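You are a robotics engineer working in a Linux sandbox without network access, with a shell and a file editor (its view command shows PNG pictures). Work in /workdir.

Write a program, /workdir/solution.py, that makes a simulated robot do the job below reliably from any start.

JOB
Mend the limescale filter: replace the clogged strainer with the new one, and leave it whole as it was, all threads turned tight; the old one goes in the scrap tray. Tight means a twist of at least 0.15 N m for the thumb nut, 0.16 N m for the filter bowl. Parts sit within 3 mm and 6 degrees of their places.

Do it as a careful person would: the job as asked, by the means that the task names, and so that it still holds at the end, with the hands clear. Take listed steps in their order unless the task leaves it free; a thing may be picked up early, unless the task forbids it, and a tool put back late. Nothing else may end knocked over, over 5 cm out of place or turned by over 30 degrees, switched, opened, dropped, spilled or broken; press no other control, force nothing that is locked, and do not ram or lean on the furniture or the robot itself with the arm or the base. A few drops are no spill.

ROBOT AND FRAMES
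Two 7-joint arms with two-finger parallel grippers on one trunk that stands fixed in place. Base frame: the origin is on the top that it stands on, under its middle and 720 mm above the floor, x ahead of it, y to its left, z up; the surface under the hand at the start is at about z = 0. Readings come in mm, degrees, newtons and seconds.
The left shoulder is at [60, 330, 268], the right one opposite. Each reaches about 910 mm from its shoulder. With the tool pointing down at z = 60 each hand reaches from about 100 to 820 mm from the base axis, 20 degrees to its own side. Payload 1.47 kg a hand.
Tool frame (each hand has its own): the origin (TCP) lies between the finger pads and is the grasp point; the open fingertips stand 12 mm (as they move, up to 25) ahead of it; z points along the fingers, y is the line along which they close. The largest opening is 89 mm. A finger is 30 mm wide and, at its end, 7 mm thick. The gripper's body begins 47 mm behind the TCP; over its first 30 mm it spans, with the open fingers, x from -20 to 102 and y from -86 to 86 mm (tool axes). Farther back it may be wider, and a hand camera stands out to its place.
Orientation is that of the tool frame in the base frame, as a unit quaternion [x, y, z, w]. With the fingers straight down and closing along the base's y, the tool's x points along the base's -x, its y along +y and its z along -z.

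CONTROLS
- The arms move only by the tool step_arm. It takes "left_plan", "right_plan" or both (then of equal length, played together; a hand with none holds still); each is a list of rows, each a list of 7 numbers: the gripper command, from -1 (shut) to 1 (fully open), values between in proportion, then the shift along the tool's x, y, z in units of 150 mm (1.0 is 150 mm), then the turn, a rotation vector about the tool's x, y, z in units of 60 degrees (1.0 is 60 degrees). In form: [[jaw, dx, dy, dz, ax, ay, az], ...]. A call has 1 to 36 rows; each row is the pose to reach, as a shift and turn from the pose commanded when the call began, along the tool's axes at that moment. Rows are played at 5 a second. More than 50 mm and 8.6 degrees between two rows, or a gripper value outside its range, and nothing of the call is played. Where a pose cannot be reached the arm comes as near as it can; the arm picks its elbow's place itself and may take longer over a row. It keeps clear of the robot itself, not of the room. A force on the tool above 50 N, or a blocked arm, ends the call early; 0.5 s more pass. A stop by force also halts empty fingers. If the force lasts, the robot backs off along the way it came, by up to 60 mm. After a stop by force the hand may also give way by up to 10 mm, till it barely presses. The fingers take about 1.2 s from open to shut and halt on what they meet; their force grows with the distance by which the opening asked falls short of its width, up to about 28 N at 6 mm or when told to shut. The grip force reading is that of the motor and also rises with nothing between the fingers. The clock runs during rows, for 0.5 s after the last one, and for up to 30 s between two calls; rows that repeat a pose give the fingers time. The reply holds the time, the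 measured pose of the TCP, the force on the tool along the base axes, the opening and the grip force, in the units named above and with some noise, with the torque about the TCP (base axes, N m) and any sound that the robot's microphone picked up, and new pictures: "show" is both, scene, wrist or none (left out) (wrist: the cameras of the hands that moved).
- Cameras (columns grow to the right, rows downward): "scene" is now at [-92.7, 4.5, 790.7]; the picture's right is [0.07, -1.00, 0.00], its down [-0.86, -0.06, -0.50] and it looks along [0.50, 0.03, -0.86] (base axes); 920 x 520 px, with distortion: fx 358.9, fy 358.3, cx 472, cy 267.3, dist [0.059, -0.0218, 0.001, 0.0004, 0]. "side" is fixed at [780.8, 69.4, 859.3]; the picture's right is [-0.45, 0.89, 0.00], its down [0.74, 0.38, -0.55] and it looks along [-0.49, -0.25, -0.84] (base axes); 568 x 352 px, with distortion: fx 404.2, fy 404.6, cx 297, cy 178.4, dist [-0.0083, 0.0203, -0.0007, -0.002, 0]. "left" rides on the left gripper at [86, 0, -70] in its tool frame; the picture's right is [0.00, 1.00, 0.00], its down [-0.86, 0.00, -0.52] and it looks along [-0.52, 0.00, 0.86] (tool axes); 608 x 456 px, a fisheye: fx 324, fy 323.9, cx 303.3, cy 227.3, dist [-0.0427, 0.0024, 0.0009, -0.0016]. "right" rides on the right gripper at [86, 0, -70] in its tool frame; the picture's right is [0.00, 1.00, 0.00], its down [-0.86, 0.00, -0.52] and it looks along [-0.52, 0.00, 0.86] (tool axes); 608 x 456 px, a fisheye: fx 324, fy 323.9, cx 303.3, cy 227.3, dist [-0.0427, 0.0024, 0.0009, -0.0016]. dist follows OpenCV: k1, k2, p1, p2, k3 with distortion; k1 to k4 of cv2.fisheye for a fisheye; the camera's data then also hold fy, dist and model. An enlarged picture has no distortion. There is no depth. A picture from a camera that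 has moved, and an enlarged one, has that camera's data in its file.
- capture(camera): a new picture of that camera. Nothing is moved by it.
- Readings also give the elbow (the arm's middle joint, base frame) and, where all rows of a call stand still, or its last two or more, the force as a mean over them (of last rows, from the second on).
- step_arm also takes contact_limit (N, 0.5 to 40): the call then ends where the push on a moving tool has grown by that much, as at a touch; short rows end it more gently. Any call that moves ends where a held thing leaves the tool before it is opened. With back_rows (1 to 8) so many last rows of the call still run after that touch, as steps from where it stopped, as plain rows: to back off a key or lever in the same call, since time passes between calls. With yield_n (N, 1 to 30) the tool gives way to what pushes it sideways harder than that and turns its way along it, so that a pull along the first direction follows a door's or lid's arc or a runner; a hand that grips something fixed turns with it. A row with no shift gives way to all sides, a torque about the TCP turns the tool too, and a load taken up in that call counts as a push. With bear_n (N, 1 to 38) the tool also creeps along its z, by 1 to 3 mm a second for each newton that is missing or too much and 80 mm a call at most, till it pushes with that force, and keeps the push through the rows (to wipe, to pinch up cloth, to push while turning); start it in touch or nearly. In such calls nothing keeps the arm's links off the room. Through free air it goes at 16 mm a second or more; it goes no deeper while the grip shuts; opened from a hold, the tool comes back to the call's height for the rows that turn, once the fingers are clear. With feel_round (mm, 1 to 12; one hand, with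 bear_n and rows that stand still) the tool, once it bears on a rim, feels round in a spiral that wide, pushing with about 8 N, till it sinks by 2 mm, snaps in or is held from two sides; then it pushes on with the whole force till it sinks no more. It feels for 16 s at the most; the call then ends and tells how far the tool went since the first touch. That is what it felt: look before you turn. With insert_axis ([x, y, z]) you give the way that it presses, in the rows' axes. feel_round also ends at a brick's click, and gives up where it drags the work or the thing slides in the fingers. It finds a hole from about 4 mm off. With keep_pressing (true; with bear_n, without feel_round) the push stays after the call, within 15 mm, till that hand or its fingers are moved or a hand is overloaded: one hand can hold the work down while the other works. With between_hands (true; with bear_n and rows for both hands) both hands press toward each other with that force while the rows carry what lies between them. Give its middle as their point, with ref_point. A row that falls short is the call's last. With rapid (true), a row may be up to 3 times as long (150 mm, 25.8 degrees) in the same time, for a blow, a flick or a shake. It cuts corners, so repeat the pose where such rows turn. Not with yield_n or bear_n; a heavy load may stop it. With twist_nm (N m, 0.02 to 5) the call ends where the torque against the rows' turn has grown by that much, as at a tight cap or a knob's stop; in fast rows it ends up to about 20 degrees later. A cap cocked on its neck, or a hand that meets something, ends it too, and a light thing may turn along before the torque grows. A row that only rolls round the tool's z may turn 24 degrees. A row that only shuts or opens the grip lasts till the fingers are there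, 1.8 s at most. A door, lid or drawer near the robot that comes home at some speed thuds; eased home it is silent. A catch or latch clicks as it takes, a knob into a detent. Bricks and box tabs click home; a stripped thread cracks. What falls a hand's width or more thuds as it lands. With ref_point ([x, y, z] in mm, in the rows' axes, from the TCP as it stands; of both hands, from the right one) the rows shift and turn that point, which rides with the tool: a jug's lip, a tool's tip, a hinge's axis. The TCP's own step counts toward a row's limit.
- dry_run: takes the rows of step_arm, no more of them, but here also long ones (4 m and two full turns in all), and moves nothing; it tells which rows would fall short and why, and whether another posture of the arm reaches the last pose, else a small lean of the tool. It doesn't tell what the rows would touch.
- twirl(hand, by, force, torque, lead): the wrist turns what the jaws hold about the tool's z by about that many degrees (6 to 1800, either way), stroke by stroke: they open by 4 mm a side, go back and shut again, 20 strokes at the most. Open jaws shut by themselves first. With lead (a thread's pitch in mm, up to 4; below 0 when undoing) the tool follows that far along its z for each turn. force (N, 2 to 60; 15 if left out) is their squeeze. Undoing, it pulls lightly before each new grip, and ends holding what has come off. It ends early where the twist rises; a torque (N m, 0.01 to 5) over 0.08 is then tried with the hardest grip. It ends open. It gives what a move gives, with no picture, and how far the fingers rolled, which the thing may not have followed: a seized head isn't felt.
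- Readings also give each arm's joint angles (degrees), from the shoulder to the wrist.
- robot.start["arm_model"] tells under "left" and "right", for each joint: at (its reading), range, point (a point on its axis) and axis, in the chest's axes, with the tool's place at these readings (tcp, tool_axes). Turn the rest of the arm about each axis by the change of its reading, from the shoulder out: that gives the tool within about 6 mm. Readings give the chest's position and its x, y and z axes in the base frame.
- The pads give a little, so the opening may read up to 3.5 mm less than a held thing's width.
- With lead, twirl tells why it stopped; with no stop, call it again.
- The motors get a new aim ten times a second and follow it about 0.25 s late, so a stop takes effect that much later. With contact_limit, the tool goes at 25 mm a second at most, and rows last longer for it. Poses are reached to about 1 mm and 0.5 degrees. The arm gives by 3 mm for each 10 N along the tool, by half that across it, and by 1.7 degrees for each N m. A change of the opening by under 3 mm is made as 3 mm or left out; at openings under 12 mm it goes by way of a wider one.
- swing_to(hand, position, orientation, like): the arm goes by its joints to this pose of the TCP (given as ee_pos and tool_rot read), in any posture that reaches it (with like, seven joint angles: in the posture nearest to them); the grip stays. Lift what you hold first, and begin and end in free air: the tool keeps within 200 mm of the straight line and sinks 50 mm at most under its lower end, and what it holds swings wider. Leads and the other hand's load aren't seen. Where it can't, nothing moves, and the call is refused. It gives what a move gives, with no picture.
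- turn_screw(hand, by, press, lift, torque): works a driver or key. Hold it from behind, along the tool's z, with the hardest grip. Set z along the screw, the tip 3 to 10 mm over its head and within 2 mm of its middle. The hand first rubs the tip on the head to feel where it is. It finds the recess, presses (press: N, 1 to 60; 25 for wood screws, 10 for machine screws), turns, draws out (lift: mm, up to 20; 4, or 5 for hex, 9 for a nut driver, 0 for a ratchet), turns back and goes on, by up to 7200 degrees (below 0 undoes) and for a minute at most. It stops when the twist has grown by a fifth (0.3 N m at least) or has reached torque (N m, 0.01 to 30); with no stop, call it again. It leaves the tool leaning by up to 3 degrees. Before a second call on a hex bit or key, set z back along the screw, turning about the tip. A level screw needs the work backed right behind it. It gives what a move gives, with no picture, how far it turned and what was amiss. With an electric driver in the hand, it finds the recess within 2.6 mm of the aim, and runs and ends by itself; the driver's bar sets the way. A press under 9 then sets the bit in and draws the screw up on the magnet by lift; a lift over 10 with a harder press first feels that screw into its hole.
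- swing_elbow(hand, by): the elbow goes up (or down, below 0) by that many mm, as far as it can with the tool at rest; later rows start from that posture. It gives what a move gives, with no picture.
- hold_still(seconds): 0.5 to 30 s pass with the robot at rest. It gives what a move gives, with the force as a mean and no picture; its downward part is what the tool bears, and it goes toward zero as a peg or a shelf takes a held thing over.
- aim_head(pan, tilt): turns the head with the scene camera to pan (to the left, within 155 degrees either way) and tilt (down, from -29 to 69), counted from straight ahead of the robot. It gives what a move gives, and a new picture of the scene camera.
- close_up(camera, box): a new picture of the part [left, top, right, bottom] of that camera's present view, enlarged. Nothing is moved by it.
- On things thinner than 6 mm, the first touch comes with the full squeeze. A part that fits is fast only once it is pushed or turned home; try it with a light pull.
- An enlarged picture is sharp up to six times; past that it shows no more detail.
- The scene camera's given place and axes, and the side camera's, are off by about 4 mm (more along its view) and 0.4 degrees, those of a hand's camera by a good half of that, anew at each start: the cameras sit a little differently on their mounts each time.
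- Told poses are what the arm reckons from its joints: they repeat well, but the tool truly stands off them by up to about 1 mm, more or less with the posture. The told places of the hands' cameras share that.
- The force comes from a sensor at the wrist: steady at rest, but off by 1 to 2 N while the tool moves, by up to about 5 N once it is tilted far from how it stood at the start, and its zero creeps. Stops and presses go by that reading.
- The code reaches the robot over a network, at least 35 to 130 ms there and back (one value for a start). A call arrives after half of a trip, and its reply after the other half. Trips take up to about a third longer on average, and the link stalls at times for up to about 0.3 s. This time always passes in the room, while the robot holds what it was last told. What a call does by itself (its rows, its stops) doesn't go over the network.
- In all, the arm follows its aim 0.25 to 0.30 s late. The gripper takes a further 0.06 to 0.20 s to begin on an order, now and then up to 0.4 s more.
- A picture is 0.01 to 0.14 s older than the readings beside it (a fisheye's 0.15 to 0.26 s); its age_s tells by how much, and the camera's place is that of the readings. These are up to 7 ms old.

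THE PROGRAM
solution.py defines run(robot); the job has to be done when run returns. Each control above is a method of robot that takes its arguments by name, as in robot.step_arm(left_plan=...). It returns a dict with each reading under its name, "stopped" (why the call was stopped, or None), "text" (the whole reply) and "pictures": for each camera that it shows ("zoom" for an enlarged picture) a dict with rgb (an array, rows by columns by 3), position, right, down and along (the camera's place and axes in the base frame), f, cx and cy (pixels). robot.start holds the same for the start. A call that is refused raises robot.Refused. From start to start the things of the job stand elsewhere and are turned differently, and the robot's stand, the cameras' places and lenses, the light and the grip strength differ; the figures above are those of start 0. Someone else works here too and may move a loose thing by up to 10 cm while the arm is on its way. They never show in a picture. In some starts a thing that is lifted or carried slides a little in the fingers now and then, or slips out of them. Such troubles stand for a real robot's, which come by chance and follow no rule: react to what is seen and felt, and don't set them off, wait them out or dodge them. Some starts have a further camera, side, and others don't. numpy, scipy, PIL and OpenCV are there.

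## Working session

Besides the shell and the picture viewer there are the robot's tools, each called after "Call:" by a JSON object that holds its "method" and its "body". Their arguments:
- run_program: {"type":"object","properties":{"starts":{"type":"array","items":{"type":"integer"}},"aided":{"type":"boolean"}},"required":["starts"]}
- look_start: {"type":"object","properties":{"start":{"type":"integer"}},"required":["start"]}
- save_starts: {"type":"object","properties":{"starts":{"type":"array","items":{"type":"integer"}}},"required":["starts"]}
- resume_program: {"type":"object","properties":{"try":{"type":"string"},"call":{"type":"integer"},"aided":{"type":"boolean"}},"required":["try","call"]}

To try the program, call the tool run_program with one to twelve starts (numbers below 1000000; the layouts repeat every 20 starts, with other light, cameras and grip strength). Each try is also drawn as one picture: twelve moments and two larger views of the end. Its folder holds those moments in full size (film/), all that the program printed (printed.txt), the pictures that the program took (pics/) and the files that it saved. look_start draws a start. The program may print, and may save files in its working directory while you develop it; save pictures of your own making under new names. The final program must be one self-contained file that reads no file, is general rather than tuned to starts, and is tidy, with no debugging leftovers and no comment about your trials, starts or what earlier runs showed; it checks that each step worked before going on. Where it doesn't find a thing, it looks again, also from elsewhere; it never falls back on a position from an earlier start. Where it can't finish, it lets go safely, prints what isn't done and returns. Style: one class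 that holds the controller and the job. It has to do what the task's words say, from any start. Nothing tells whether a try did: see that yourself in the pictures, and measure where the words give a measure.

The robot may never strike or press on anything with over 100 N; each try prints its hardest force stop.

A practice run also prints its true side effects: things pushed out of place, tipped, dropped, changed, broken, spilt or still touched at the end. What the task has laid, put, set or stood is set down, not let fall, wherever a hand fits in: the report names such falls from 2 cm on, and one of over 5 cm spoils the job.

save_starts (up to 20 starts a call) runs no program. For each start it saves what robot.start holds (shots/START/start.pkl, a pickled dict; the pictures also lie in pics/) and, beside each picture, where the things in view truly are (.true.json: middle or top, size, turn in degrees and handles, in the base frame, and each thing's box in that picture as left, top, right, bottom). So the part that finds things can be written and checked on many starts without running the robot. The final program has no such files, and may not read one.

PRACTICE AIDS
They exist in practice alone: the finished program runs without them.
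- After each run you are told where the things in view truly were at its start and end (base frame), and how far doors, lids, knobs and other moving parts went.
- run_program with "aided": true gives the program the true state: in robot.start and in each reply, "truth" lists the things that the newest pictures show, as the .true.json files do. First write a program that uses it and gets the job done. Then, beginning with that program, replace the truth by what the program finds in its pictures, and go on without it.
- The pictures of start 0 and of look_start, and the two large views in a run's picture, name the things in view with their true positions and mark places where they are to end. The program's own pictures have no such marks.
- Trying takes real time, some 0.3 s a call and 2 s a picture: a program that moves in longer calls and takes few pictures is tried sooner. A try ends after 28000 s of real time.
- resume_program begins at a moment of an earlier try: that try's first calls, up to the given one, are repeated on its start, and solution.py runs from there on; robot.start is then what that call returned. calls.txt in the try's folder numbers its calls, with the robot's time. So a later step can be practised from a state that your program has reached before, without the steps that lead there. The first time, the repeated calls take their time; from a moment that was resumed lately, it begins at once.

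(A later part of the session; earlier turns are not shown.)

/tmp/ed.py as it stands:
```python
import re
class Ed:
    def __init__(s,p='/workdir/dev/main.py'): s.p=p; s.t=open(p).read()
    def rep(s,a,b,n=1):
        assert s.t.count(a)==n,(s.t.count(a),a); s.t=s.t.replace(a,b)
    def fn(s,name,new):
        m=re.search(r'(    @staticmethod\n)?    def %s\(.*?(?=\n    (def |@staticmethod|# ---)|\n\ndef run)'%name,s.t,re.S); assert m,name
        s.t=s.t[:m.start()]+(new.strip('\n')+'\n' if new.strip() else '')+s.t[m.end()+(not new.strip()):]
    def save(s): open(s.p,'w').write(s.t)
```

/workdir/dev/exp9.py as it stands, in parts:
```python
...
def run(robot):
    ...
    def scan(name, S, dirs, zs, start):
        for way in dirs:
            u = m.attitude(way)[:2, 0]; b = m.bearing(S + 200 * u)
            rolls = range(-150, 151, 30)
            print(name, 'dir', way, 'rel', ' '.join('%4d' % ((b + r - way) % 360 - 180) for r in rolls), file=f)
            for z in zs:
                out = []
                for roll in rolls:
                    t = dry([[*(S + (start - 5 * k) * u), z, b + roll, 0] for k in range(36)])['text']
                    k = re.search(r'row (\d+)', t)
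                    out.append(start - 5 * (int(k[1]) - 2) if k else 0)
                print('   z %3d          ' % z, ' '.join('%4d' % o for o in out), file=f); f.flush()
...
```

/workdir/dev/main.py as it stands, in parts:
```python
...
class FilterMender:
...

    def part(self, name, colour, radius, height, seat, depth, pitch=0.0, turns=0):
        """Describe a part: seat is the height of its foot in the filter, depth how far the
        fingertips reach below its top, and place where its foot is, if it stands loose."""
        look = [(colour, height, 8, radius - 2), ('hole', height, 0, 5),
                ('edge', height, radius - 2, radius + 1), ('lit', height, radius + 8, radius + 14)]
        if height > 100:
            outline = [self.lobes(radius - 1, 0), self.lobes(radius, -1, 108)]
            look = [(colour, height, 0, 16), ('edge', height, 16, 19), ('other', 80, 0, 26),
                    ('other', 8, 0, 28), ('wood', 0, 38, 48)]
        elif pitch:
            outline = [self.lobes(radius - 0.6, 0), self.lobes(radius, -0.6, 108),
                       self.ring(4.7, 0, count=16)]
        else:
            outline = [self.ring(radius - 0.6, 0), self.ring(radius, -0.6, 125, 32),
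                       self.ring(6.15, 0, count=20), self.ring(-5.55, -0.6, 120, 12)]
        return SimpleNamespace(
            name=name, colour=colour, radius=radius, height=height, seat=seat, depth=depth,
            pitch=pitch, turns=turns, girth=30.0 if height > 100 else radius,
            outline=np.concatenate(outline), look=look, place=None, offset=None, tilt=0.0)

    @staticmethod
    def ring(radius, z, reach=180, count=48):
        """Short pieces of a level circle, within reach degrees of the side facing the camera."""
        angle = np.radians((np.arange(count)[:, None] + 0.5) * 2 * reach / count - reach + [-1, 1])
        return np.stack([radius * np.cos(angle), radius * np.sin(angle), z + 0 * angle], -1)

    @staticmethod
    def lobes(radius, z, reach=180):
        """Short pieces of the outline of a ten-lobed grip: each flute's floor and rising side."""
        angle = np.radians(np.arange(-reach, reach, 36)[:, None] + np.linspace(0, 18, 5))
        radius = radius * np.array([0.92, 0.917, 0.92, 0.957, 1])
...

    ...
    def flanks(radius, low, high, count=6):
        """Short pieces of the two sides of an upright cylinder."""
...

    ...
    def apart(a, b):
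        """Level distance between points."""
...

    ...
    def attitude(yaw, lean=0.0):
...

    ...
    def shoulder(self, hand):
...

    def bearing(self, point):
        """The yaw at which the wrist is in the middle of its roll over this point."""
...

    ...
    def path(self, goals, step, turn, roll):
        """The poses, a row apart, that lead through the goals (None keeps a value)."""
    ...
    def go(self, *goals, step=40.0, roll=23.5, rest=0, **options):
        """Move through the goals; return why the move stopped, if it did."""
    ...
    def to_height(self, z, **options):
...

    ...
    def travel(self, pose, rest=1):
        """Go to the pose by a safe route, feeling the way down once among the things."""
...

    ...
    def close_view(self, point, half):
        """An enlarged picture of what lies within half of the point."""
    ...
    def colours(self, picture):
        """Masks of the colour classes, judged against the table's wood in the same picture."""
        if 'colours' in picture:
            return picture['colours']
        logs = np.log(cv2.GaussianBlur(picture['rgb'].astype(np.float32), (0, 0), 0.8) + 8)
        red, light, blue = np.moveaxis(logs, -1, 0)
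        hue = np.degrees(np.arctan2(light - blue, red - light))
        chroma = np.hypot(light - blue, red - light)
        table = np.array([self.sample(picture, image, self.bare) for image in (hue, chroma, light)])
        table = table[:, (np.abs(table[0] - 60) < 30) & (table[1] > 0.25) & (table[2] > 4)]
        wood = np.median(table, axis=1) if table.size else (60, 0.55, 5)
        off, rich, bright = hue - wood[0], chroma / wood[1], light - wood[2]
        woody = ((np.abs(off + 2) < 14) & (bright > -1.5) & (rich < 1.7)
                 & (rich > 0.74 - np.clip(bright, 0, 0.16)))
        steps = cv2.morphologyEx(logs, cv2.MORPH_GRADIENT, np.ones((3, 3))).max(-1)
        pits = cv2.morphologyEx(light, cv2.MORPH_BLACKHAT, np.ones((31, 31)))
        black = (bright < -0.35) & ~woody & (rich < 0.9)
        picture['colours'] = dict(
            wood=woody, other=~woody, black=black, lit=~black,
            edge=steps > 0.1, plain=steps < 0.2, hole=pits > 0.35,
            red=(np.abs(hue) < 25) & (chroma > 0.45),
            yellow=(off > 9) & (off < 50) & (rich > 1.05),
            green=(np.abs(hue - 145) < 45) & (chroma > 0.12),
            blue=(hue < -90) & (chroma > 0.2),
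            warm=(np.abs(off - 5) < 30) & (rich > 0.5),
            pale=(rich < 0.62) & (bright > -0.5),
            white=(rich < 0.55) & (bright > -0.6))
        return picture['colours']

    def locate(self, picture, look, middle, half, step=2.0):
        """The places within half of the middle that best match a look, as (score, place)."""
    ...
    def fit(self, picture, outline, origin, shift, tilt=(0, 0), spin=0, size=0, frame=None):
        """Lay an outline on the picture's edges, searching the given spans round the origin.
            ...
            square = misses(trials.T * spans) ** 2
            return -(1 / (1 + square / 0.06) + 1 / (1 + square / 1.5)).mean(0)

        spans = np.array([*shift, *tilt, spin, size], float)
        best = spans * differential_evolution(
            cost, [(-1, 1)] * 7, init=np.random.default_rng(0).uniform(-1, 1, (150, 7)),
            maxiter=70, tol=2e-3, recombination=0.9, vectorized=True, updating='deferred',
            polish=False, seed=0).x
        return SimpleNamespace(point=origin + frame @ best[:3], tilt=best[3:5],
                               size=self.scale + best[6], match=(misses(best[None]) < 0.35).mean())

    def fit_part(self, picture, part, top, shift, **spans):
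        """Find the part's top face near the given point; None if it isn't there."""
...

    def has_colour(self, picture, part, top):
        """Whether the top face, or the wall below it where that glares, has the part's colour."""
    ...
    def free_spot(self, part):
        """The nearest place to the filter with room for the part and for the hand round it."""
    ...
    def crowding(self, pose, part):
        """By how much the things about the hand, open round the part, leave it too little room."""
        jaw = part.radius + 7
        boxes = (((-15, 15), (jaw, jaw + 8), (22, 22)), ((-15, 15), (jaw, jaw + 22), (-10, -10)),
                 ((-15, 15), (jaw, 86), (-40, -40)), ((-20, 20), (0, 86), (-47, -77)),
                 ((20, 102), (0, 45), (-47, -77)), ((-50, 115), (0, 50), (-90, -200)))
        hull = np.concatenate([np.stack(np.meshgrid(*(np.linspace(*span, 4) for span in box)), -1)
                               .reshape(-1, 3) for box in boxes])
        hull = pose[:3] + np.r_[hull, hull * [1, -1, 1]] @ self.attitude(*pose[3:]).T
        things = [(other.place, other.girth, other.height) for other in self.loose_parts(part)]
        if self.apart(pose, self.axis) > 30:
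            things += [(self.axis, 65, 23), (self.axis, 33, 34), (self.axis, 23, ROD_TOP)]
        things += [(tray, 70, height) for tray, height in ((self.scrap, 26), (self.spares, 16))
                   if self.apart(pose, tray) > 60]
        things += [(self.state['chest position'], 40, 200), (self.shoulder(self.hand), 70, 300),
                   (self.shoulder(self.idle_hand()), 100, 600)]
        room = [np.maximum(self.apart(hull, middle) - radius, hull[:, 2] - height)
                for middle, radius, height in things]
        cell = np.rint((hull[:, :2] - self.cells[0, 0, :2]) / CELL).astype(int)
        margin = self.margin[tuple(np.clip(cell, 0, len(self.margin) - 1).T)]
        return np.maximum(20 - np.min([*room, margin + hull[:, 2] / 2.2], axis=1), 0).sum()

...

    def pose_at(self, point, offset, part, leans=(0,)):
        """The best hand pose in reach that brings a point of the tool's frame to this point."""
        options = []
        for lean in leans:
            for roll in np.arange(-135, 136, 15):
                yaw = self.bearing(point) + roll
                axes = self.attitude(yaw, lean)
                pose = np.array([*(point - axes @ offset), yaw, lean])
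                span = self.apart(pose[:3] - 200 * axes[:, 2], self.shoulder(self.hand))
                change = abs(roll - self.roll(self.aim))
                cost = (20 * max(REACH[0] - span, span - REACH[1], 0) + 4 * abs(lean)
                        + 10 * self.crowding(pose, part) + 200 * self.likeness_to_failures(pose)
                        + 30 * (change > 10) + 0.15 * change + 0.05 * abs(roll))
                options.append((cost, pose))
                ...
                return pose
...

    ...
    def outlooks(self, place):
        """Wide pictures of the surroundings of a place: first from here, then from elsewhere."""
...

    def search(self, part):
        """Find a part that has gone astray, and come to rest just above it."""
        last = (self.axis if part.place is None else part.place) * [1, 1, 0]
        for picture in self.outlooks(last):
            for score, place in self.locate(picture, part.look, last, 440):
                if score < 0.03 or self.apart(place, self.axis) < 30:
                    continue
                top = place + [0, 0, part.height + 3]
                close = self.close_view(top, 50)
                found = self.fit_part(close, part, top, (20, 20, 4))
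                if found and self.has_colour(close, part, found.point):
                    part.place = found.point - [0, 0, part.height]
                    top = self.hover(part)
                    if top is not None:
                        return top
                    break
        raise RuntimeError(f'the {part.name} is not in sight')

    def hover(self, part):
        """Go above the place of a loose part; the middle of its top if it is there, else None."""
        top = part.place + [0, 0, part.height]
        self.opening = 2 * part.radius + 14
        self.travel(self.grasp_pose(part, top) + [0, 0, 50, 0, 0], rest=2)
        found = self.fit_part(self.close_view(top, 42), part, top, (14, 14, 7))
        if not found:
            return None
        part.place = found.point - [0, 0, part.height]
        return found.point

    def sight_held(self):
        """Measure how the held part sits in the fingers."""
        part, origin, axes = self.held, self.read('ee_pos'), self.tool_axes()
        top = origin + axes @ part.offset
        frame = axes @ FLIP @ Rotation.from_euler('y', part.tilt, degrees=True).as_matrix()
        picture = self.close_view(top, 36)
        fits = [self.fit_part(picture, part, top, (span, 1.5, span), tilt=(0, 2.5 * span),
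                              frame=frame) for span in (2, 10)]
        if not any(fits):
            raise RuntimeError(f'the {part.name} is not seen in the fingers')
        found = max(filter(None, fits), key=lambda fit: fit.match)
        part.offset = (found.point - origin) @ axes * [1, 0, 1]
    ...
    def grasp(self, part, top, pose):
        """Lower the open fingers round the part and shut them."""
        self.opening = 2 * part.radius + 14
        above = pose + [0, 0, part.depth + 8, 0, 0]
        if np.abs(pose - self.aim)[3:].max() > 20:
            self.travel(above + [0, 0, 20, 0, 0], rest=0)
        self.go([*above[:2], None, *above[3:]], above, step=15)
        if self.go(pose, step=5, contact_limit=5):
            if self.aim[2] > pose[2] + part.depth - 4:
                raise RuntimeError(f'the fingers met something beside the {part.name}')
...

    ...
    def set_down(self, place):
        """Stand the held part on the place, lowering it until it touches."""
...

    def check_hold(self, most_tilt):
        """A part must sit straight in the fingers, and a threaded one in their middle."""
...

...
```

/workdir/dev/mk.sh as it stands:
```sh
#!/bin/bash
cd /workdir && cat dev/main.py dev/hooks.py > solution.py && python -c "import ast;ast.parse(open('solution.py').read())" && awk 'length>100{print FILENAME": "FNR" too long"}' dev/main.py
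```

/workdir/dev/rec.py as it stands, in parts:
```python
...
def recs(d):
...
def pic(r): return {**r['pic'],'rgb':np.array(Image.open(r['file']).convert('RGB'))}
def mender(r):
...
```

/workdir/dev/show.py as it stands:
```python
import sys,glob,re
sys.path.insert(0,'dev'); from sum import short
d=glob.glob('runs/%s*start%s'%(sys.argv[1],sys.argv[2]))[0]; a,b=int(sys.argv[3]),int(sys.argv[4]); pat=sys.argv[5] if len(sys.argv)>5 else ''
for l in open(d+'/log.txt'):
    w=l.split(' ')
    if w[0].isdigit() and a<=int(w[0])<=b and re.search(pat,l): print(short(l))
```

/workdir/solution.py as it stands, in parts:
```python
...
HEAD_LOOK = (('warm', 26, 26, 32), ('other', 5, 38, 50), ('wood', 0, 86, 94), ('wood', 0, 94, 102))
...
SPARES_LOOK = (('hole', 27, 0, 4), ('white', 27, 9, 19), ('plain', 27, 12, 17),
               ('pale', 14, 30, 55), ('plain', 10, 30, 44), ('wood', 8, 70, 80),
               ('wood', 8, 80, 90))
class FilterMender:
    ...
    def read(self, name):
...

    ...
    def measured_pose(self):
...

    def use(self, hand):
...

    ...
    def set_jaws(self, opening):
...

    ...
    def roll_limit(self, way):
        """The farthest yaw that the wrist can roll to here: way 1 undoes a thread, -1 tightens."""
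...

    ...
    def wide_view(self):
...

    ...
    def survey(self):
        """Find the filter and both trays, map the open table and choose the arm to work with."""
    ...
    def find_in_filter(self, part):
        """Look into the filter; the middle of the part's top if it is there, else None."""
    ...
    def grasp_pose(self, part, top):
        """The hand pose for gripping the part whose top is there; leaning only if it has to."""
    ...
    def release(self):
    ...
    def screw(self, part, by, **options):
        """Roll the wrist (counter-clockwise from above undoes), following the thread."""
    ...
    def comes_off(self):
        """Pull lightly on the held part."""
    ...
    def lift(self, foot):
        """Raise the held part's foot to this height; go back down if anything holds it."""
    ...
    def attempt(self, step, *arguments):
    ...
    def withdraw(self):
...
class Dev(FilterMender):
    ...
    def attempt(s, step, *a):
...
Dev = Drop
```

View /workdir/v/a.png

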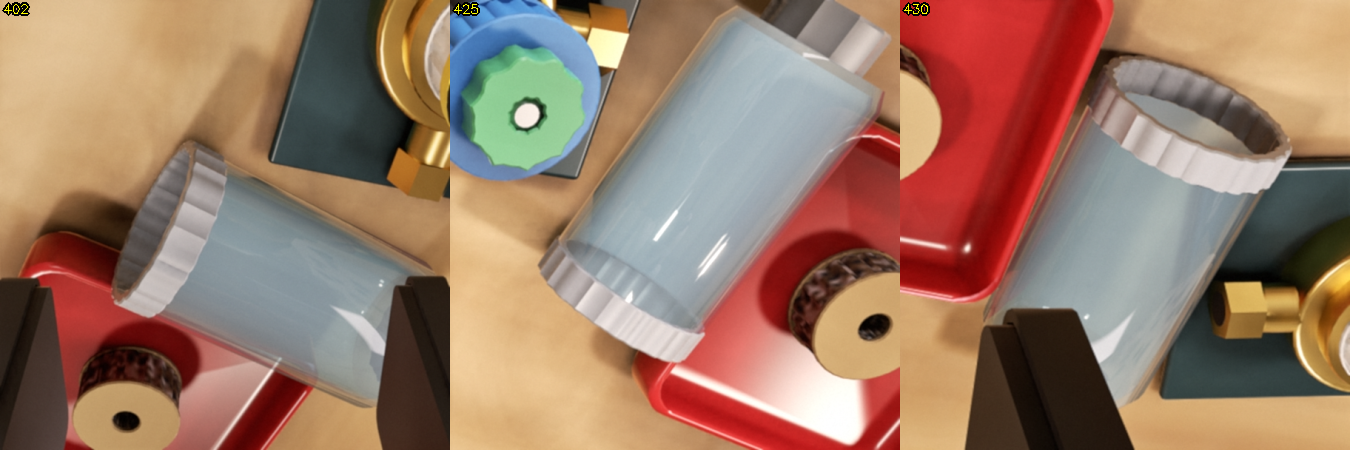

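```bash
cd /workdir && cat > /tmp/e3.py <<'E'
import sys; sys.path.insert(0,'/tmp')
from ed import Ed
e=Ed()
e.fn('part','''
    def part(self, name, colour, radius, height, seat, depth, pitch=0.0, turns=0):
        """Describe a part: seat is the height of its foot in the filter, depth how far the
        fingertips reach below its top, and place where its foot is, if it stands loose.

        Outline and look show it from above, profile and side_look as it lies on its side.
        """
        look = [(colour, height, 8, radius - 2), ('hole', height, 0, 5),
                ('edge', height, radius - 2, radius + 1), ('lit', height, radius + 8, radius + 14)]
        side_look = [(colour, radius, 0, 12), ('other', radius, 0, 12), ('wood', radius, 34, 42)]
        girth, drums = radius, [(radius, 0, height)]
        if height > 100:
            outline = [self.lobes(radius - 1, 0), self.lobes(radius, -1, 108)]
            look = [(colour, height, 0, 16), ('edge', height, 16, 19), ('other', 80, 0, 26),
                    ('other', 8, 0, 28), ('wood', 0, 38, 48)]
            side_look = [('cool', 30, 0, 24), ('cool', 30, 24, 44)]
            girth, drums = 30.0, [(29.5, 0, 10), (28.5, 10, 96), (radius, 102, height)]
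        elif pitch:
            outline = [self.lobes(radius - 0.6, 0), self.lobes(radius, -0.6, 108),
                       self.ring(4.7, 0, count=16)]
        else:
            outline = [self.ring(radius - 0.6, 0), self.ring(radius, -0.6, 125, 32),
                       self.ring(6.15, 0, count=20), self.ring(-5.55, -0.6, 120, 12)]
        profile = [piece - [0, 0, height / 2] for r, low, high in drums for piece in (
            self.flanks(r, low, high), self.ring(r, low, 70, 10), self.ring(r, high, 70, 10))]
        return SimpleNamespace(
            name=name, colour=colour, radius=radius, height=height, seat=seat, depth=depth,
            pitch=pitch, turns=turns, girth=girth, outline=np.concatenate(outline), look=look,
            profile=np.concatenate(profile), side_look=side_look, place=None, offset=None, tilt=0.0)
''')
e.rep("""            pale=(rich""","""            cool=((red - light < wood[1] * np.cos(np.radians(wood[0])) - 0.21)
                  & (rich < 0.62) & (bright > -0.6)),
            pale=(rich""")
e.rep("""        return SimpleNamespace(point=origin + frame @ best[:3], tilt=best[3:5],
""","""        up = frame @ Rotation.from_euler('XY', best[3:5], degrees=True).apply([0, 0, 1])
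        return SimpleNamespace(point=origin + frame @ best[:3], tilt=best[3:5], up=up,
""")
e.rep("""    def pose_at(self, point, offset, part, leans=(0,)):""","""    def pose_at(self, point, offset, part, leans=(0,), rolls=range(-135, 136, 15)):""")
e.rep("for roll in np.arange(-135, 136, 15):","for roll in rolls:")
e.rep("((-50, 115), (0, 50), (-90, -200)))","((-50, 115), (0, 50), (-90, -200)),\n                 ((-65, 65), (0, 65), (-220, -320)))")
e.fn('search','''
    def search(self, part):
        """Find a part that has gone astray, stand it up if need be, and come to rest above it."""
        last = (self.axis if part.place is None else part.place) * [1, 1, 0]
        for picture in self.outlooks(last):
            top = self.spot_standing(picture, part, last)
            if top is not None:
                part.place = top - [0, 0, part.height]
            elif lying := self.spot_lying(picture, part, last):
                self.stand_up(part, *lying)
            else:
                continue
            top = self.hover(part)
            if top is not None:
                return top
        raise RuntimeError(f'the {part.name} is not in sight')

    def spot_standing(self, picture, part, near):
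        """The middle of the part's top, if the wide picture shows it standing."""
        for score, place in self.locate(picture, part.look, near, 440):
            if score > 0.03 and self.apart(place, self.axis) > 30:
                top = place + [0, 0, part.height + 3]
                close = self.close_view(top, 50)
                found = self.fit_part(close, part, top, (20, 20, 4))
                if found and self.has_colour(close, part, found.point):
                    return found.point
        return None

    def spot_lying(self, picture, part, near):
        """The middle of the part's top and the yaw it faces, if the picture shows it toppled."""
        score, place = self.locate(picture, part.side_look, near, 440)[0]
        if score < 0.2:
            return None
        middle, eye = place + [0, 0, part.girth], picture['position']
        close = self.close_view(middle, part.height / 2 + 30)
        fits = []
        for yaw in range(0, 360, 30):
            frame = Rotation.align_vectors([self.attitude(yaw)[:, 0], eye - middle],
                                           [[0, 0, 1], [1, 0, 0]], [np.inf, 1])[0].as_matrix()
            fits.append(self.fit(close, part.profile, middle, (8, 12, 18), (18, 10), frame=frame))
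        found = max(fits, key=lambda fit: fit.match)
        if found.match < 0.3:
            return None
        ends = found.point + np.outer([0.5, -0.5], found.up) * part.height - eye
        top, foot = eye + ends * (part.girth - eye[2]) / ends[:, 2:]
        if part is not self.bowl:
            foot, top = sorted([top, foot], key=lambda end: self.apart(end, self.shoulder(self.hand)))
        return top, np.degrees(np.arctan2(top[1] - foot[1], top[0] - foot[0]))
''')
e.rep("""        above = pose + [0, 0, part.depth + 8, 0, 0]
        if np.abs(pose - self.aim)[3:].max() > 20:
            self.travel(above + [0, 0, 20, 0, 0], rest=0)
        self.go([*above[:2], None, *above[3:]], above, step=15)
        if self.go(pose, step=5, contact_limit=5):
""","""        if np.abs(pose - self.aim)[3:].max() > 20:
            self.travel(pose + [0, 0, 50, 0, 0], rest=0)
        if self.go([*pose[:2], None, *pose[3:]], pose, step=5, contact_limit=5):
""")
e.rep('''    def check_hold(self''','''    def stand_up(self, part, top, yaw):
        """Take a toppled part by its top, which faces along the yaw, and stand it on the table."""
        roll = np.clip((yaw - self.bearing(top) + 180) % 360 - 180, -170, 170)
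        pose = self.pose_at(top, np.array([-6, 0, 14]), part, (-24,), (roll,))
        self.opening = 2 * part.radius + 14
        self.travel(pose + [0, 0, 55, 0, 0], rest=2)
        frame = Rotation.from_euler('ZYZ', [yaw, 90, 180], degrees=True).as_matrix()
        face = self.fit_part(self.close_view(top, 42), part, top, (7, 9, 9), tilt=(10, 10),
                             frame=frame)
        if not face:
            raise RuntimeError(f'the {part.name} does not lie where it seemed to')
        pose[:3] += face.point - top
        self.grasp(part, face.point, pose)
        part.tilt += 90
        self.to_height(self.aim[2] + 50, step=5, rest=1)
        self.sight_held()
        self.set_down(self.free_spot(part))

    def check_hold(self''')
e.save()
E
python /tmp/e3.py && dev/mk.sh; python -c "import scipy,sys; print(scipy.__version__,sys.version)"; cat > /tmp/f2.py <<'E'
import sys; sys.path.insert(0,'dev')
from rec import *
n=0
for r in recs('runs/017_start23'):
    if r['call']>397 and r['kind']=='locate' and n<7:
        n+=1; p=pic(r); m=mender(r); print(r['call'],[(round(float(s),2),pl[:2]) for s,pl in m.locate(p,m.bowl.side_look,m.axis,440)])
E
python /tmp/f2.py
```

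```text
dev/main.py: 733 too long
1.16.1 3.13.15 (main, Aug  5 2026, 12:25:43) [GCC 15.3.0]
403 [(0.44, array([ 440.92, -192.4 ])), (0.25, array([ 410.92, -194.4 ])), (0.21, array([ 428.92, -220.4 ]))]
408 [(0.48, array([ 438.92, -192.4 ])), (0.24, array([ 450.92, -164.4 ])), (0.23, array([ 468.92, -190.4 ]))]
413 [(0.48, array([ 436.92, -192.4 ])), (0.22, array([ 406.92, -194.4 ])), (0.21, array([ 466.92, -190.4 ]))]
418 [(0.67, array([ 432.92, -190.4 ])), (0.37, array([ 402.92, -194.4 ])), (0.36, array([ 462.92, -188.4 ]))]
423 [(0.65, array([ 432.92, -188.4 ])), (0.39, array([ 462.92, -186.4 ])), (0.38, array([ 428.92, -218.4 ]))]
428 [(0.35, array([ 434.92, -190.4 ])), (0.19, array([ 436.92, -220.4 ])), (0.17, array([ 464.92, -192.4 ]))]
433 [(0.61, array([ 430.92, -188.4 ])), (0.28, array([ 404.92, -204.4 ])), (0.27, array([ 460.92, -186.4 ]))]
```

```bash
cd /workdir && cat > /tmp/e4.py <<'E'
import sys; sys.path.insert(0,'/tmp')
from ed import Ed
e=Ed()
e.rep('''        if part is not self.bowl:
            foot, top = sorted([top, foot], key=lambda end: self.apart(end, self.shoulder(self.hand)))
        return top, np''','''        return (top + foot) / 2, np''')
e.rep('''"""The middle of the part's top and the yaw it faces, if the picture shows it toppled."""''','''"""The part's middle and the yaw its top faces, if the wide picture shows it toppled."""''')
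e.fn('stand_up','''
    def stand_up(self, part, middle, yaw):
        """Take a toppled part by its top (a small one by either end) and stand it on the table."""
        lean = -24
        yaws = np.array([yaw] if part is self.bowl else [yaw, yaw + 180])
        rolls = np.clip((yaws - self.bearing(middle) + 180) % 360 - 180, -170, 170)
        offset = [-11 - part.height / 2, 0, -11] @ self.attitude(0, lean)
        pose = self.pose_at(middle, offset, part, (lean,), rolls)
        self.opening = 2 * part.radius + 14
        self.travel(pose + [0, 0, 55, 0, 0], rest=2)
        frame = Rotation.from_euler('ZYZ', [pose[3], 90, 180], degrees=True).as_matrix()
        top = middle + frame[:, 2] * part.height / 2
        face = self.fit_part(self.close_view(top, 42), part, top, (7, 12, 9), tilt=(15, 10),
                             frame=frame)
        if not face:
            raise RuntimeError(f'the {part.name} does not lie where it seemed to')
        self.grasp(part, face.point, pose + [*(face.point - top), 0, 0])
        part.tilt += 90
        self.to_height(self.aim[2] + 50, step=5, rest=1)
        self.sight_held()
        self.set_down(self.free_spot(part))
''')
e.save()
E
python /tmp/e4.py && dev/mk.sh; cat > dev/res23.py <<'E'

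def run(robot):
    d = Dev(robot); global FILTER_LOOK, SPARES_LOOK
    FILTER_LOOK = HEAD_LOOK; SPARES_LOOK = SPARES_LOOK[3:]
    d.survey(); d.mount = np.array([-0.4,-0.4,-3.1,-0.4,0.,0.]); d.scale = .9934; d.new.place = None; d.axis = np.array([372.7,-112.7,0.])
    d.attempt(d.refit, d.bowl); d.withdraw()
E
cat dev/res23.py >> solution.py; python -c "import solution"
```

```text
(no output)
```

Call:
{"method": "resume_program", "body": {"try": "017_start23", "call": 397, "aided": true}}

```text
start 23: the program crashed; ended at 597 s after 6 calls; force stops 0; side effects: none; picture: runs/020_start23/film.png
truly, at the start (base frame, mm): filter head middle [373.0, -113.0, 60.0], turned -32.0 degrees; new strainer middle [167.0, 43.0, 16.0], turned -31.0 degrees; spacer disc middle [373.0, -113.0, 60.0], turned -32.0 degrees; carbon cartridge middle [373.0, -113.0, 75.0], turned -32.0 degrees; softener cartridge middle [373.0, -113.0, 97.0], turned -32.0 degrees; thumb nut middle [373.0, -113.0, 114.0], turned -32.0 degrees; filter bowl middle [373.0, -113.0, 84.0], turned -32.0 degrees; clogged strainer middle [373.0, -113.0, 45.0], turned -32.0 degrees; filter scrap tray top [482.0, -275.0, 5.0], turned -45.0 degrees; scrap tray middle [482.0, -275.0, 13.0], turned -45.0 degrees; limescale filter leaflet middle [513.0, 96.0, 133.0], turned -47.0 degrees; wet flannel middle [939.0, -519.0, 55.0], its own corners [[1015.0, -416.0, 43.0], [950.0, -475.0, 43.0], [857.0, -644.0, 43.0], [1037.0, -552.0, 44.0]], 49% lying open
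truly, at the end (base frame, mm): filter head middle [373.0, -113.0, 60.0], turned -32.0 degrees; new strainer middle [373.0, -112.0, 45.0], turned -71.0 degrees; spacer disc middle [373.0, -112.0, 60.0], turned -107.0 degrees; carbon cartridge middle [373.0, -113.0, 75.0], turned -32.0 degrees; softener cartridge middle [373.0, -113.0, 97.0], turned -32.0 degrees; thumb nut middle [373.0, -113.0, 114.0], turned 130.0 degrees; filter bowl middle [441.0, -191.0, 30.0], turned 130.0 degrees; clogged strainer middle [483.0, -275.0, 16.0], turned -60.0 degrees; filter scrap tray top [483.0, -276.0, 5.0], turned -46.0 degrees; limescale filter leaflet middle [513.0, 96.0, 133.0], turned -47.0 degrees; scrap tray middle [483.0, -276.0, 13.0], turned -46.0 degrees; spares tray middle [167.0, 43.0, 8.0], turned -31.0 degrees
Traceback (most recent call last):
  File "solution.py", line 1107, in run
    d.attempt(d.refit, d.bowl); d.withdraw()
    ~~~~~~~~~^^^^^^^^^^^^^^^^^
  File "solution.py", line 1094, in attempt
    r = super().attempt(run_step, *a)
  File "solution.py", line 1003, in attempt
    return step(*arguments)
  File "solution.py", line 1092, in run_step
    try: return step(*a)
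                ~~~~^^^^
  File "solution.py", line 989, in refit
    self.take(part)
    ~~~~~~~~~^^^^^^
  File "solution.py", line 829, in take
    top = self.find_in_filter(part) if part.place is None else self.hover(part)
          ~~~~~~~~~~~~~~~~~~~^^^^^^
  File "solution.py", line 672, in find_in_filter
    found = self.fit_part(self.close_view(top, 38), part, top, (10, 10, 8))
                          ~~~~~~~~~~~~~~~^^^^^^^^^
  File "solution.py", line 346, in close_view
    half = self.lens['f'] * half / np.linalg.norm(point - self.lens['position'])
           ~~~~~~~~~^^^^^
TypeError: 'NoneType' object is not subscriptable
```

```bash
cd /workdir && sed -i 's/d.survey(); /d.survey(); d.wide_view(); /' dev/res23.py && dev/mk.sh && cat dev/res23.py >> solution.py
```

```text
(no output)
```

Call:
{"method": "resume_program", "body": {"try": "017_start23", "call": 397, "aided": true}}

```text
start 23: the program ran to its end; ended at 702 s after 76 calls; force stops 0; side effects: none; picture: runs/021_start23/film.png
truly, at the start (base frame, mm): filter head middle [373.0, -113.0, 60.0], turned -32.0 degrees; new strainer middle [167.0, 43.0, 16.0], turned -31.0 degrees; spacer disc middle [373.0, -113.0, 60.0], turned -32.0 degrees; carbon cartridge middle [373.0, -113.0, 75.0], turned -32.0 degrees; softener cartridge middle [373.0, -113.0, 97.0], turned -32.0 degrees; thumb nut middle [373.0, -113.0, 114.0], turned -32.0 degrees; filter bowl middle [373.0, -113.0, 84.0], turned -32.0 degrees; clogged strainer middle [373.0, -113.0, 45.0], turned -32.0 degrees; filter scrap tray top [482.0, -275.0, 5.0], turned -45.0 degrees; scrap tray middle [482.0, -275.0, 13.0], turned -45.0 degrees; limescale filter leaflet middle [513.0, 96.0, 133.0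], turned -47.0 degrees; wet flannel middle [939.0, -519.0, 55.0], its own corners [[1015.0, -416.0, 43.0], [950.0, -475.0, 43.0], [857.0, -644.0, 43.0], [1037.0, -552.0, 44.0]], 49% lying open
truly, at the end (base frame, mm): filter head middle [370.0, -114.0, 60.0], turned 168.0 degrees; new strainer middle [370.0, -115.0, 45.0], turned 129.0 degrees; spacer disc middle [369.0, -115.0, 60.0], turned 92.0 degrees; carbon cartridge middle [369.0, -114.0, 75.0], turned 168.0 degrees; softener cartridge middle [370.0, -114.0, 97.0], turned 168.0 degrees; thumb nut middle [370.0, -114.0, 114.0], turned -30.0 degrees; filter bowl middle [370.0, -114.0, 84.0], turned -101.0 degrees; clogged strainer middle [483.0, -274.0, 16.0], turned -59.0 degrees; filter scrap tray top [482.0, -275.0, 5.0], turned -45.0 degrees; limescale filter leaflet middle [513.0, 96.0, 133.0], turned -47.0 degrees; scrap tray middle [482.0, -275.0, 13.0], turned -45.0 degrees; spares tray middle [167.0, 43.0, 8.0], turned -31.0 degrees
Trying again: the filter bowl sits askew in the fingers
```

```bash
cd /workdir && python dev/show.py 021 23 0 60 | grep -v REJECT | cut -c1-150 | head -70
```

```text
1 M park<survey t587 [257.4,528.2,430.,45.2,-0.] F [0.3,-0.3,-0.1] Mz 0.03 g 88.9
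2 M park<survey t588 [373.1,-112.4,429.7,169.7,-0.] F [-0.1,0.6,-1.] Mz 0.01 g 88.9  heard: thud
2 MOVED filter bowl [373.,-112.,192.,71.,0.] [373.,-113.,90.,71.,0.]
3 M park<survey t592 [257.4,-528.4,430.,-45.,0.1] F [0.1,0.3,-0.7] Mz 0.01 g 88.9
4 M survey<run t593 [257.8,-528.1,429.9,-44.8,0.1] F [0.1,0.4,-0.6] Mz 0.01 g 88.9
4 LOC survey<run warm 0.99 [830.,-471.,0.] 0.51 [368.,-105.,0.]
4 LOC survey<run red 0.59 [485.,-270.,0.] 0.23 [461.,-291.,0.]
4 LOC survey<run pale 0.83 [173.,48.,0.] 0.41 [53.,327.,0.]
5 STEP refit filter bowl t593
7 M travel<find_in_filter t598 [373.9,-113.2,189.3,34.4,-0.1] F [0.1,0.4,-0.6] Mz 0.01 g 88.9
8 FIT find_in_filter filter bowl match 0.92 [372.4,-112.8,147.9] tilt [0.,0.] err [-0.6,0.2,-0.2]
11 M travel<grasp t602 [373.3,-112.8,211.5,-115.1,-0.] F [-0.2,0.5,-0.5] Mz 0.01 g 50.
12 M grasp<take t605 [372.9,-113.,161.7,-115.1,-0.] F [-0.1,0.5,-0.7] Mz 0.01 g 50.
13 M set_jaws<shut_on t606 [372.7,-112.9,161.8,-115.,-0.] F [-0.9,0.9,-0.2] Mz 0.04 g 35.3
15 M screw<unscrew t610 [374.7,-111.1,166.4,184.7,-0.3] F [0.3,1.2,-0.9] Mz 0.01 g 35.6
15 MOVED filter head [373.,-113.,60.,-32.,0.] [370.,-114.,60.,168.,0.]
15 MOVED new strainer [373.,-112.,45.,-71.,0.] [370.,-115.,45.,129.,0.]
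15 MOVED spacer disc [373.,-112.,60.,-107.,0.] [369.,-115.,60.,92.,0.]
15 MOVED carbon cartridge [373.,-113.,75.,-32.,0.] [369.,-114.,75.,168.,0.]
15 MOVED softener cartridge [373.,-113.,97.,-32.,0.] [370.,-114.,97.,168.,0.]
15 MOVED thumb nut [373.,-113.,114.,130.,0.] [370.,-114.,114.,-30.,0.]
15 H filter bowl [4.2,-0.4,69.4,-0.3]
16 M comes_off<unscrew t611 [373.4,-113.,167.5,184.7,-0.] F [0.1,0.4,-1.4] Mz 0.01 g 35.6
17 M lift<take t616 [373.2,-112.9,260.1,184.7,-0.] F [-0.2,0.3,-1.3] Mz 0.01 g 35.6
18 FIT sight_held filter bowl match 0.92 [371.3,-112.9,247.9] tilt [0.,0.5] err [2.3,0.1,-1.3]
18 FIT sight_held filter bowl match 0.92 [370.3,-113.,249.1] tilt [0.,-0.7] err [1.3,0.,-0.1]
20 M travel<lower_onto_filter t619 [373.1,-112.9,262.7,170.,0.] F [0.1,0.2,-1.3] Mz 0.01 g 35.6
21 FIT sight_axis<lower_onto_filter filter head match 0.49 [370.1,-114.1,0.] tilt [-0.,-0.] err [0.1,-0.1,0.]
22 FIT sight_held filter bowl match 0.97 [370.3,-112.3,251.5] tilt [0.,-1.] err [1.3,-0.3,-0.7]
22 FIT sight_held filter bowl match 0.92 [370.2,-112.3,251.6] tilt [0.,-1.] err [1.2,-0.3,-0.6]
22 TROUBLE RuntimeError('the filter bowl sits askew in the fingers')
24 M travel<set_down t622 [326.8,-286.9,241.8,144.4,-0.6] F [-0.3,0.6,-1.1] Mz 0.01 g 35.6
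25 M travel<set_down t627 [327.,-286.8,162.3,144.4,-0.6] F [0.,0.5,-1.] Mz 0.01 g 35.6
26 FIT sight_held filter bowl match 0.92 [324.8,-285.2,151.3] tilt [-0.,-0.2] err [0.8,-0.2,-0.8]
26 FIT sight_held filter bowl match 0.92 [324.7,-285.1,151.6] tilt [0.,-0.3] err [0.7,-0.1,-0.6]
28 M set_down<recover t629 [326.8,-286.1,135.1,144.4,-0.5] F [0.,0.6,-1.3] Mz 0.01 g 35.6
29 M set_down<recover t631 [327.9,-286.5,126.8,144.4,-0.6] F [0.,0.4,-0.4] Mz 0.01 g 35.6 STOP the force on the tool chan
30 M set_jaws<release t632 [326.9,-286.3,126.9,144.4,-0.6] F [0.,0.4,-0.7] Mz 0.01 g 48.2
31 M set_down<recover t633 [327.1,-286.2,157.1,144.8,-0.6] F [0.,0.5,-0.7] Mz 0.00 g 48.2
32 M recover t634 [327.,-286.9,190.1,144.8,-0.7] F [-0.1,0.3,-0.5] Mz 0.01 g 48.2
32 STEP refit filter bowl t634
34 M travel<hover t636 [324.7,-285.,180.2,144.9,0.1] F [0.,0.5,-0.7] Mz 0.01 g 48.2
35 FIT hover filter bowl match 1.00 [324.7,-284.5,116.6] tilt [-0.,-0.] err [-0.3,0.5,0.5]
37 M grasp<take t640 [325.1,-284.4,131.1,144.9,0.1] F [0.2,0.4,-0.6] Mz 0.01 g 48.2
38 M set_jaws<shut_on t641 [325.,-284.5,131.,144.9,0.1] F [0.2,0.6,-0.3] Mz 0.01 g 35.6
39 M lift<take t643 [325.,-284.8,161.1,144.9,0.1] F [0.,0.4,-1.5] Mz 0.01 g 35.6
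39 H filter bowl [-0.3,-0.1,73.1,-0.1]
40 FIT sight_held filter bowl match 0.94 [325.4,-285.,145.8] tilt [-0.,0.1] err [0.4,-0.,-0.4]
40 FIT sight_held filter bowl match 0.94 [325.3,-284.9,145.9] tilt [-0.,0.2] err [0.3,0.1,-0.2]
42 M travel<lower_onto_filter t647 [370.5,-113.6,265.6,169.7,-0.1] F [0.,0.3,-1.6] Mz 0.01 g 35.6
43 FIT sight_axis<lower_onto_filter filter head match 0.55 [369.8,-114.1,0.] tilt [-0.,0.] err [-0.2,-0.1,0.]
44 FIT sight_held filter bowl match 0.89 [370.8,-113.6,250.6] tilt [-0.,-0.1] err [-0.2,0.4,-0.5]
44 FIT sight_held filter bowl match 0.89 [370.5,-113.6,250.9] tilt [-0.,-0.5] err [-0.5,0.4,-0.2]
45 M lower_onto_filter<refit t650 [369.4,-113.7,258.8,169.7,-0.1] F [0.,0.5,-1.4] Mz 0.01 g 35.6
46 M lower_onto_filter<refit t655 [369.3,-114.2,163.4,169.7,-0.1] F [0.4,0.2,0.] Mz 0.02 g 35.6 STOP the force on the tool chan
47 FIT sight_held filter bowl match 0.92 [369.6,-114.2,148.5] tilt [0.,-0.6] err [-0.4,-0.2,0.4]
47 FIT sight_held filter bowl match 0.95 [369.7,-114.2,148.5] tilt [-0.,-0.4] err [-0.3,-0.2,0.4]
49 M screw<tighten t660 [369.6,-114.4,161.7,-115.3,-0.] F [-0.5,0.,3.5] Mz 0.05 g 35.6
50 M set_jaws<release t662 [369.1,-114.5,162.,-115.,0.1] F [0.,0.5,-0.7] Mz 0.01 g 48.2
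52 M regrip<tighten t666 [369.7,-114.3,160.5,185.2,0.] F [0.,0.6,-0.7] Mz 0.01 g 48.2
53 M set_jaws<shut_on t667 [369.3,-114.1,161.1,185.2,0.1] F [-2.9,0.5,0.4] Mz 0.00 g 35.6
55 M screw<tighten t670 [369.5,-114.6,159.4,-115.3,-0.3] F [-2.1,-2.2,0.4] Mz 0.02 g 35.6
55 H filter bowl [-0.4,-0.2,72.4,-0.3]
56 M set_jaws<release t672 [369.5,-114.3,159.3,-115.4,-0.3] F [-0.1,0.4,-0.5] Mz 0.01 g 48.2
58 M regrip<tighten t676 [369.8,-114.3,159.1,184.9,0.2] F [0.,0.3,-0.4] Mz 0.01 g 48.2
59 M set_jaws<shut_on t677 [369.8,-114.1,159.2,184.8,0.4] F [0.7,-1.4,-0.6] Mz 0.02 g 35.3
```

```bash
cd /workdir && cat > dev/res23b.py <<'E'

def run(robot):
    d = Dev(robot); d.use('right'); d.wide_view(); d.margin = np.full(d.cells.shape[:2], 300.); d.scrap = np.array([483,-275,0.]); d.spares = np.array([167,43,0.])
    d.mount = np.array([-0.4,-0.4,-3.1,-0.4,0.,0.]); d.scale = .9934; d.new.place = None; d.axis = np.array([372.7,-112.7,0.])
    def say(w):
        t = d.tr; print(w, d.measured_pose().round(1), d.read('contact_force'), d.read('moment')[2], 'bowl', t['filter bowl']['centre'][2], t['filter bowl']['yaw'], 'head', t['filter head']['yaw'])
    d.set_jaws(50); d.go([], rest=5)
    for k in range(3):
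        top = d.find_in_filter(d.bowl); pose = d.grasp_pose(d.bowl, top); pose[3] = d.roll_limit(-1); d.grasp(d.bowl, top, pose); say('gripped')
        if k != 1: print(d.comes_off()); say('pulled')
        if k:
            for i in range(10):
                st = d.screw(d.bowl, 20, twist_nm=0.4); say('turn %s' % bool(st))
                if st: break
        print(d.lift(125)); say('lifted'); d.release(); d.go([], rest=5)
E
dev/mk.sh && cat dev/res23b.py >> solution.py
```

```text
(no output)
```

Call:
{"method": "resume_program", "body": {"try": "017_start23", "call": 397, "aided": true}}

```text
start 23: the program crashed; ended at 591 s after 6 calls; force stops 0; side effects: none; picture: runs/022_start23/film.png
truly, at the start (base frame, mm): filter head middle [373.0, -113.0, 60.0], turned -32.0 degrees; new strainer middle [167.0, 43.0, 16.0], turned -31.0 degrees; spacer disc middle [373.0, -113.0, 60.0], turned -32.0 degrees; carbon cartridge middle [373.0, -113.0, 75.0], turned -32.0 degrees; softener cartridge middle [373.0, -113.0, 97.0], turned -32.0 degrees; thumb nut middle [373.0, -113.0, 114.0], turned -32.0 degrees; filter bowl middle [373.0, -113.0, 84.0], turned -32.0 degrees; clogged strainer middle [373.0, -113.0, 45.0], turned -32.0 degrees; filter scrap tray top [482.0, -275.0, 5.0], turned -45.0 degrees; scrap tray middle [482.0, -275.0, 13.0], turned -45.0 degrees; limescale filter leaflet middle [513.0, 96.0, 133.0], turned -47.0 degrees; wet flannel middle [939.0, -519.0, 55.0], its own corners [[1015.0, -416.0, 43.0], [950.0, -475.0, 43.0], [857.0, -644.0, 43.0], [1037.0, -552.0, 44.0]], 49% lying open
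truly, at the end (base frame, mm): filter head middle [373.0, -113.0, 60.0], turned -32.0 degrees; new strainer middle [373.0, -112.0, 45.0], turned -71.0 degrees; spacer disc middle [373.0, -112.0, 60.0], turned -107.0 degrees; carbon cartridge middle [373.0, -113.0, 75.0], turned -32.0 degrees; softener cartridge middle [373.0, -113.0, 97.0], turned -32.0 degrees; thumb nut middle [373.0, -113.0, 114.0], turned 130.0 degrees; filter bowl middle [433.0, -191.0, 30.0], turned 133.0 degrees; clogged strainer middle [483.0, -274.0, 16.0], turned -59.0 degrees; filter scrap tray top [482.0, -276.0, 5.0], turned -45.0 degrees; limescale filter leaflet middle [513.0, 96.0, 133.0], turned -47.0 degrees; scrap tray middle [482.0, -276.0, 13.0], turned -45.0 degrees; spares tray middle [167.0, 43.0, 8.0], turned -31.0 degrees
Traceback (most recent call last):
  File "solution.py", line 1110, in run
    top = d.find_in_filter(d.bowl); pose = d.grasp_pose(d.bowl, top); pose[3] = d.roll_limit(-1); d.grasp(d.bowl, top, pose); say('gripped')
                                           ~~~~~~~~~~~~^^^^^^^^^^^^^
  File "solution.py", line 765, in grasp_pose
    pose = self.pose_at(top - [0, 0, part.depth], pads, part, leans)
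                        ~~~~^~~~~~~~~~~~~~~~~~~~
TypeError: unsupported operand type(s) for -: 'NoneType' and 'list'
```

```bash
cd /workdir && grep -E 'lower_onto|CAL' runs/018_start103/log.txt | tail -5 | cut -c1-130; grep CAL runs/018_start103/log.txt; sed -i 's/d.mount = np.array(\[-0.4,-0.4,-3.1,-0.4,0.,0.\])/d.mount = np.array([1,-1,1.9,0,0,0.])/' dev/res23b.py; dev/mk.sh && cat dev/res23b.py >> solution.py
```

```text
306 M lower_onto_filter<refit t445 [372.5,-112.7,141.4,125.,-0.1] F [0.1,-0.1,1.2] Mz -0.01 g 28.1 el [54.,-319.,565.] STOP 4 (rig
369 M travel<lower_onto_filter t544 [372.3,-111.6,265.3,50.1,0.] F [0.1,0.,-0.3] Mz 0.00 g 35.1 el [12.,-335.,562.] 
370 FIT sight_axis<lower_onto_filter filter head match 0.53 [372.6,-111.8,0.] tilt [0.,0.] err [-0.4,1.2,0.] cpu 0.44
372 M lower_onto_filter<refit t547 [372.4,-111.9,259.1,49.9,0.] F [0.,-0.3,-0.5] Mz 0.00 g 35.1 el [13.,-334.,562.] 
373 M lower_onto_filter<refit t552 [372.6,-112.4,162.8,49.9,0.2] F [0.3,0.,1.] Mz 0.00 g 35.1 el [42.,-323.,565.] STOP 20 (right h
24 CAL right [1.,-1.,1.9,0.,-0.,0.] 99.35 [372.7,-112.2,0.]
```

Call:
{"method": "resume_program", "body": {"try": "018_start103", "call": 372, "aided": true}}

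```text
start 103: the program ran to its end; ended at 597 s after 40 calls; force stops 0; side effects: none; picture: runs/023_start103/film.png
truly, at the start (base frame, mm): filter head middle [373.0, -113.0, 60.0], turned -32.0 degrees; new strainer middle [167.0, 43.0, 16.0], turned -31.0 degrees; spacer disc middle [373.0, -113.0, 60.0], turned -32.0 degrees; carbon cartridge middle [373.0, -113.0, 75.0], turned -32.0 degrees; softener cartridge middle [373.0, -113.0, 97.0], turned -32.0 degrees; thumb nut middle [373.0, -113.0, 114.0], turned -32.0 degrees; filter bowl middle [373.0, -113.0, 84.0], turned -32.0 degrees; clogged strainer middle [373.0, -113.0, 45.0], turned -32.0 degrees; filter scrap tray top [482.0, -275.0, 5.0], turned -45.0 degrees; limescale filter leaflet middle [513.0, 96.0, 133.0], turned -47.0 degrees; scrap tray middle [482.0, -275.0, 13.0], turned -45.0 degrees; wet flannel middle [939.0, -519.0, 55.0], its own corners [[1015.0, -416.0, 43.0], [950.0, -475.0, 43.0], [857.0, -644.0, 43.0], [1037.0, -552.0, 44.0]], 49% lying open
truly, at the end (base frame, mm): filter head middle [372.0, -116.0, 60.0], turned -25.0 degrees; new strainer middle [372.0, -116.0, 45.0], turned -63.0 degrees; spacer disc middle [372.0, -115.0, 60.0], turned -24.0 degrees; carbon cartridge middle [372.0, -115.0, 75.0], turned -25.0 degrees; softener cartridge middle [372.0, -115.0, 97.0], turned -10.0 degrees; thumb nut middle [372.0, -116.0, 114.0], turned 107.0 degrees; filter bowl middle [372.0, -116.0, 90.0], turned 83.0 degrees; clogged strainer middle [483.0, -273.0, 16.0], turned -59.0 degrees; filter scrap tray top [482.0, -275.0, 5.0], turned -45.0 degrees; scrap tray middle [482.0, -275.0, 13.0], turned -45.0 degrees; limescale filter leaflet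 middle [513.0, 96.0, 133.0], turned -47.0 degrees; spares tray middle [167.0, 43.0, 8.0], turned -31.0 degrees
gripped [ 3.726e+02 -1.129e+02  1.618e+02 -1.152e+02  1.000e-01] [-3.3  0.   1.5] -0.02 bowl 90.0 77.0 head -32.0
False
pulled [ 373.  -113.   161.9 -115.3    0. ] [-0.3 -0.1  0.3] 0.0 bowl 90.0 77.0 head -32.0
True
lifted [ 372.8 -113.2  255.6 -115.2    0. ] [-0.1  0.  -0.7] 0.0 bowl 184.0 77.0 head -32.0
gripped [ 3.725e+02 -1.124e+02  1.635e+02 -1.155e+02  1.000e-01] [-1.4  0.1  1. ] -0.02 bowl 90.0 78.0 head -32.0
turn True [ 3.725e+02 -1.137e+02  1.634e+02 -1.062e+02 -2.000e-01] [-0.3  0.   0.3] -0.01 bowl 90.0 73.0 head -29.0
False
lifted [ 3.720e+02 -1.139e+02  1.634e+02 -1.061e+02  2.000e-01] [-2.  -0.5  0.4] 0.01 bowl 90.0 73.0 head -29.0
gripped [ 3.724e+02 -1.130e+02  1.628e+02 -1.149e+02 -3.000e-01] [-1.7  0.5  0.8] 0.01 bowl 90.0 73.0 head -29.0
False
pulled [ 3.723e+02 -1.130e+02  1.628e+02 -1.150e+02 -3.000e-01] [-0.5 -0.1  0.3] 0.02 bowl 90.0 73.0 head -29.0
turn True [ 3.726e+02 -1.132e+02  1.627e+02 -9.910e+01 -2.000e-01] [-0.7  0.5  0.6] 0.03 bowl 90.0 83.0 head -25.0
False
lifted [ 3.725e+02 -1.133e+02  1.632e+02 -9.920e+01 -2.000e-01] [ 0.1 -0.3  1.7] 0.0 bowl 90.0 83.0 head -25.0
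```

```bash
cd /workdir && python - <<'E'
t=open('dev/res23b.py').read()
t=t[:t.index("    for k in range(3)")]+'''    np.set_printoptions(suppress=True)
    for k in range(5):
        top = d.find_in_filter(d.bowl); pose = d.grasp_pose(d.bowl, top); pose[3] = d.roll_limit(-1) + 100; d.grasp(d.bowl, top, pose); say('gripped')
        if k % 2 == 0:
            for by in (-10, -20, -60, 60, 60, 60):
                st = d.screw(d.bowl, by, twist_nm=0.35); say('turn %d %s' % (by, bool(st)))
        else:
            z = d.aim[2]; st = d.to_height(z + 10, step=2, contact_limit=13); say('pull %s' % bool(st))
        print(d.lift(125)); d.release(); d.go([], rest=5)
'''
open('dev/res23b.py','w').write(t)
E
dev/mk.sh && cat dev/res23b.py >> solution.py
```

```text
(no output)
```

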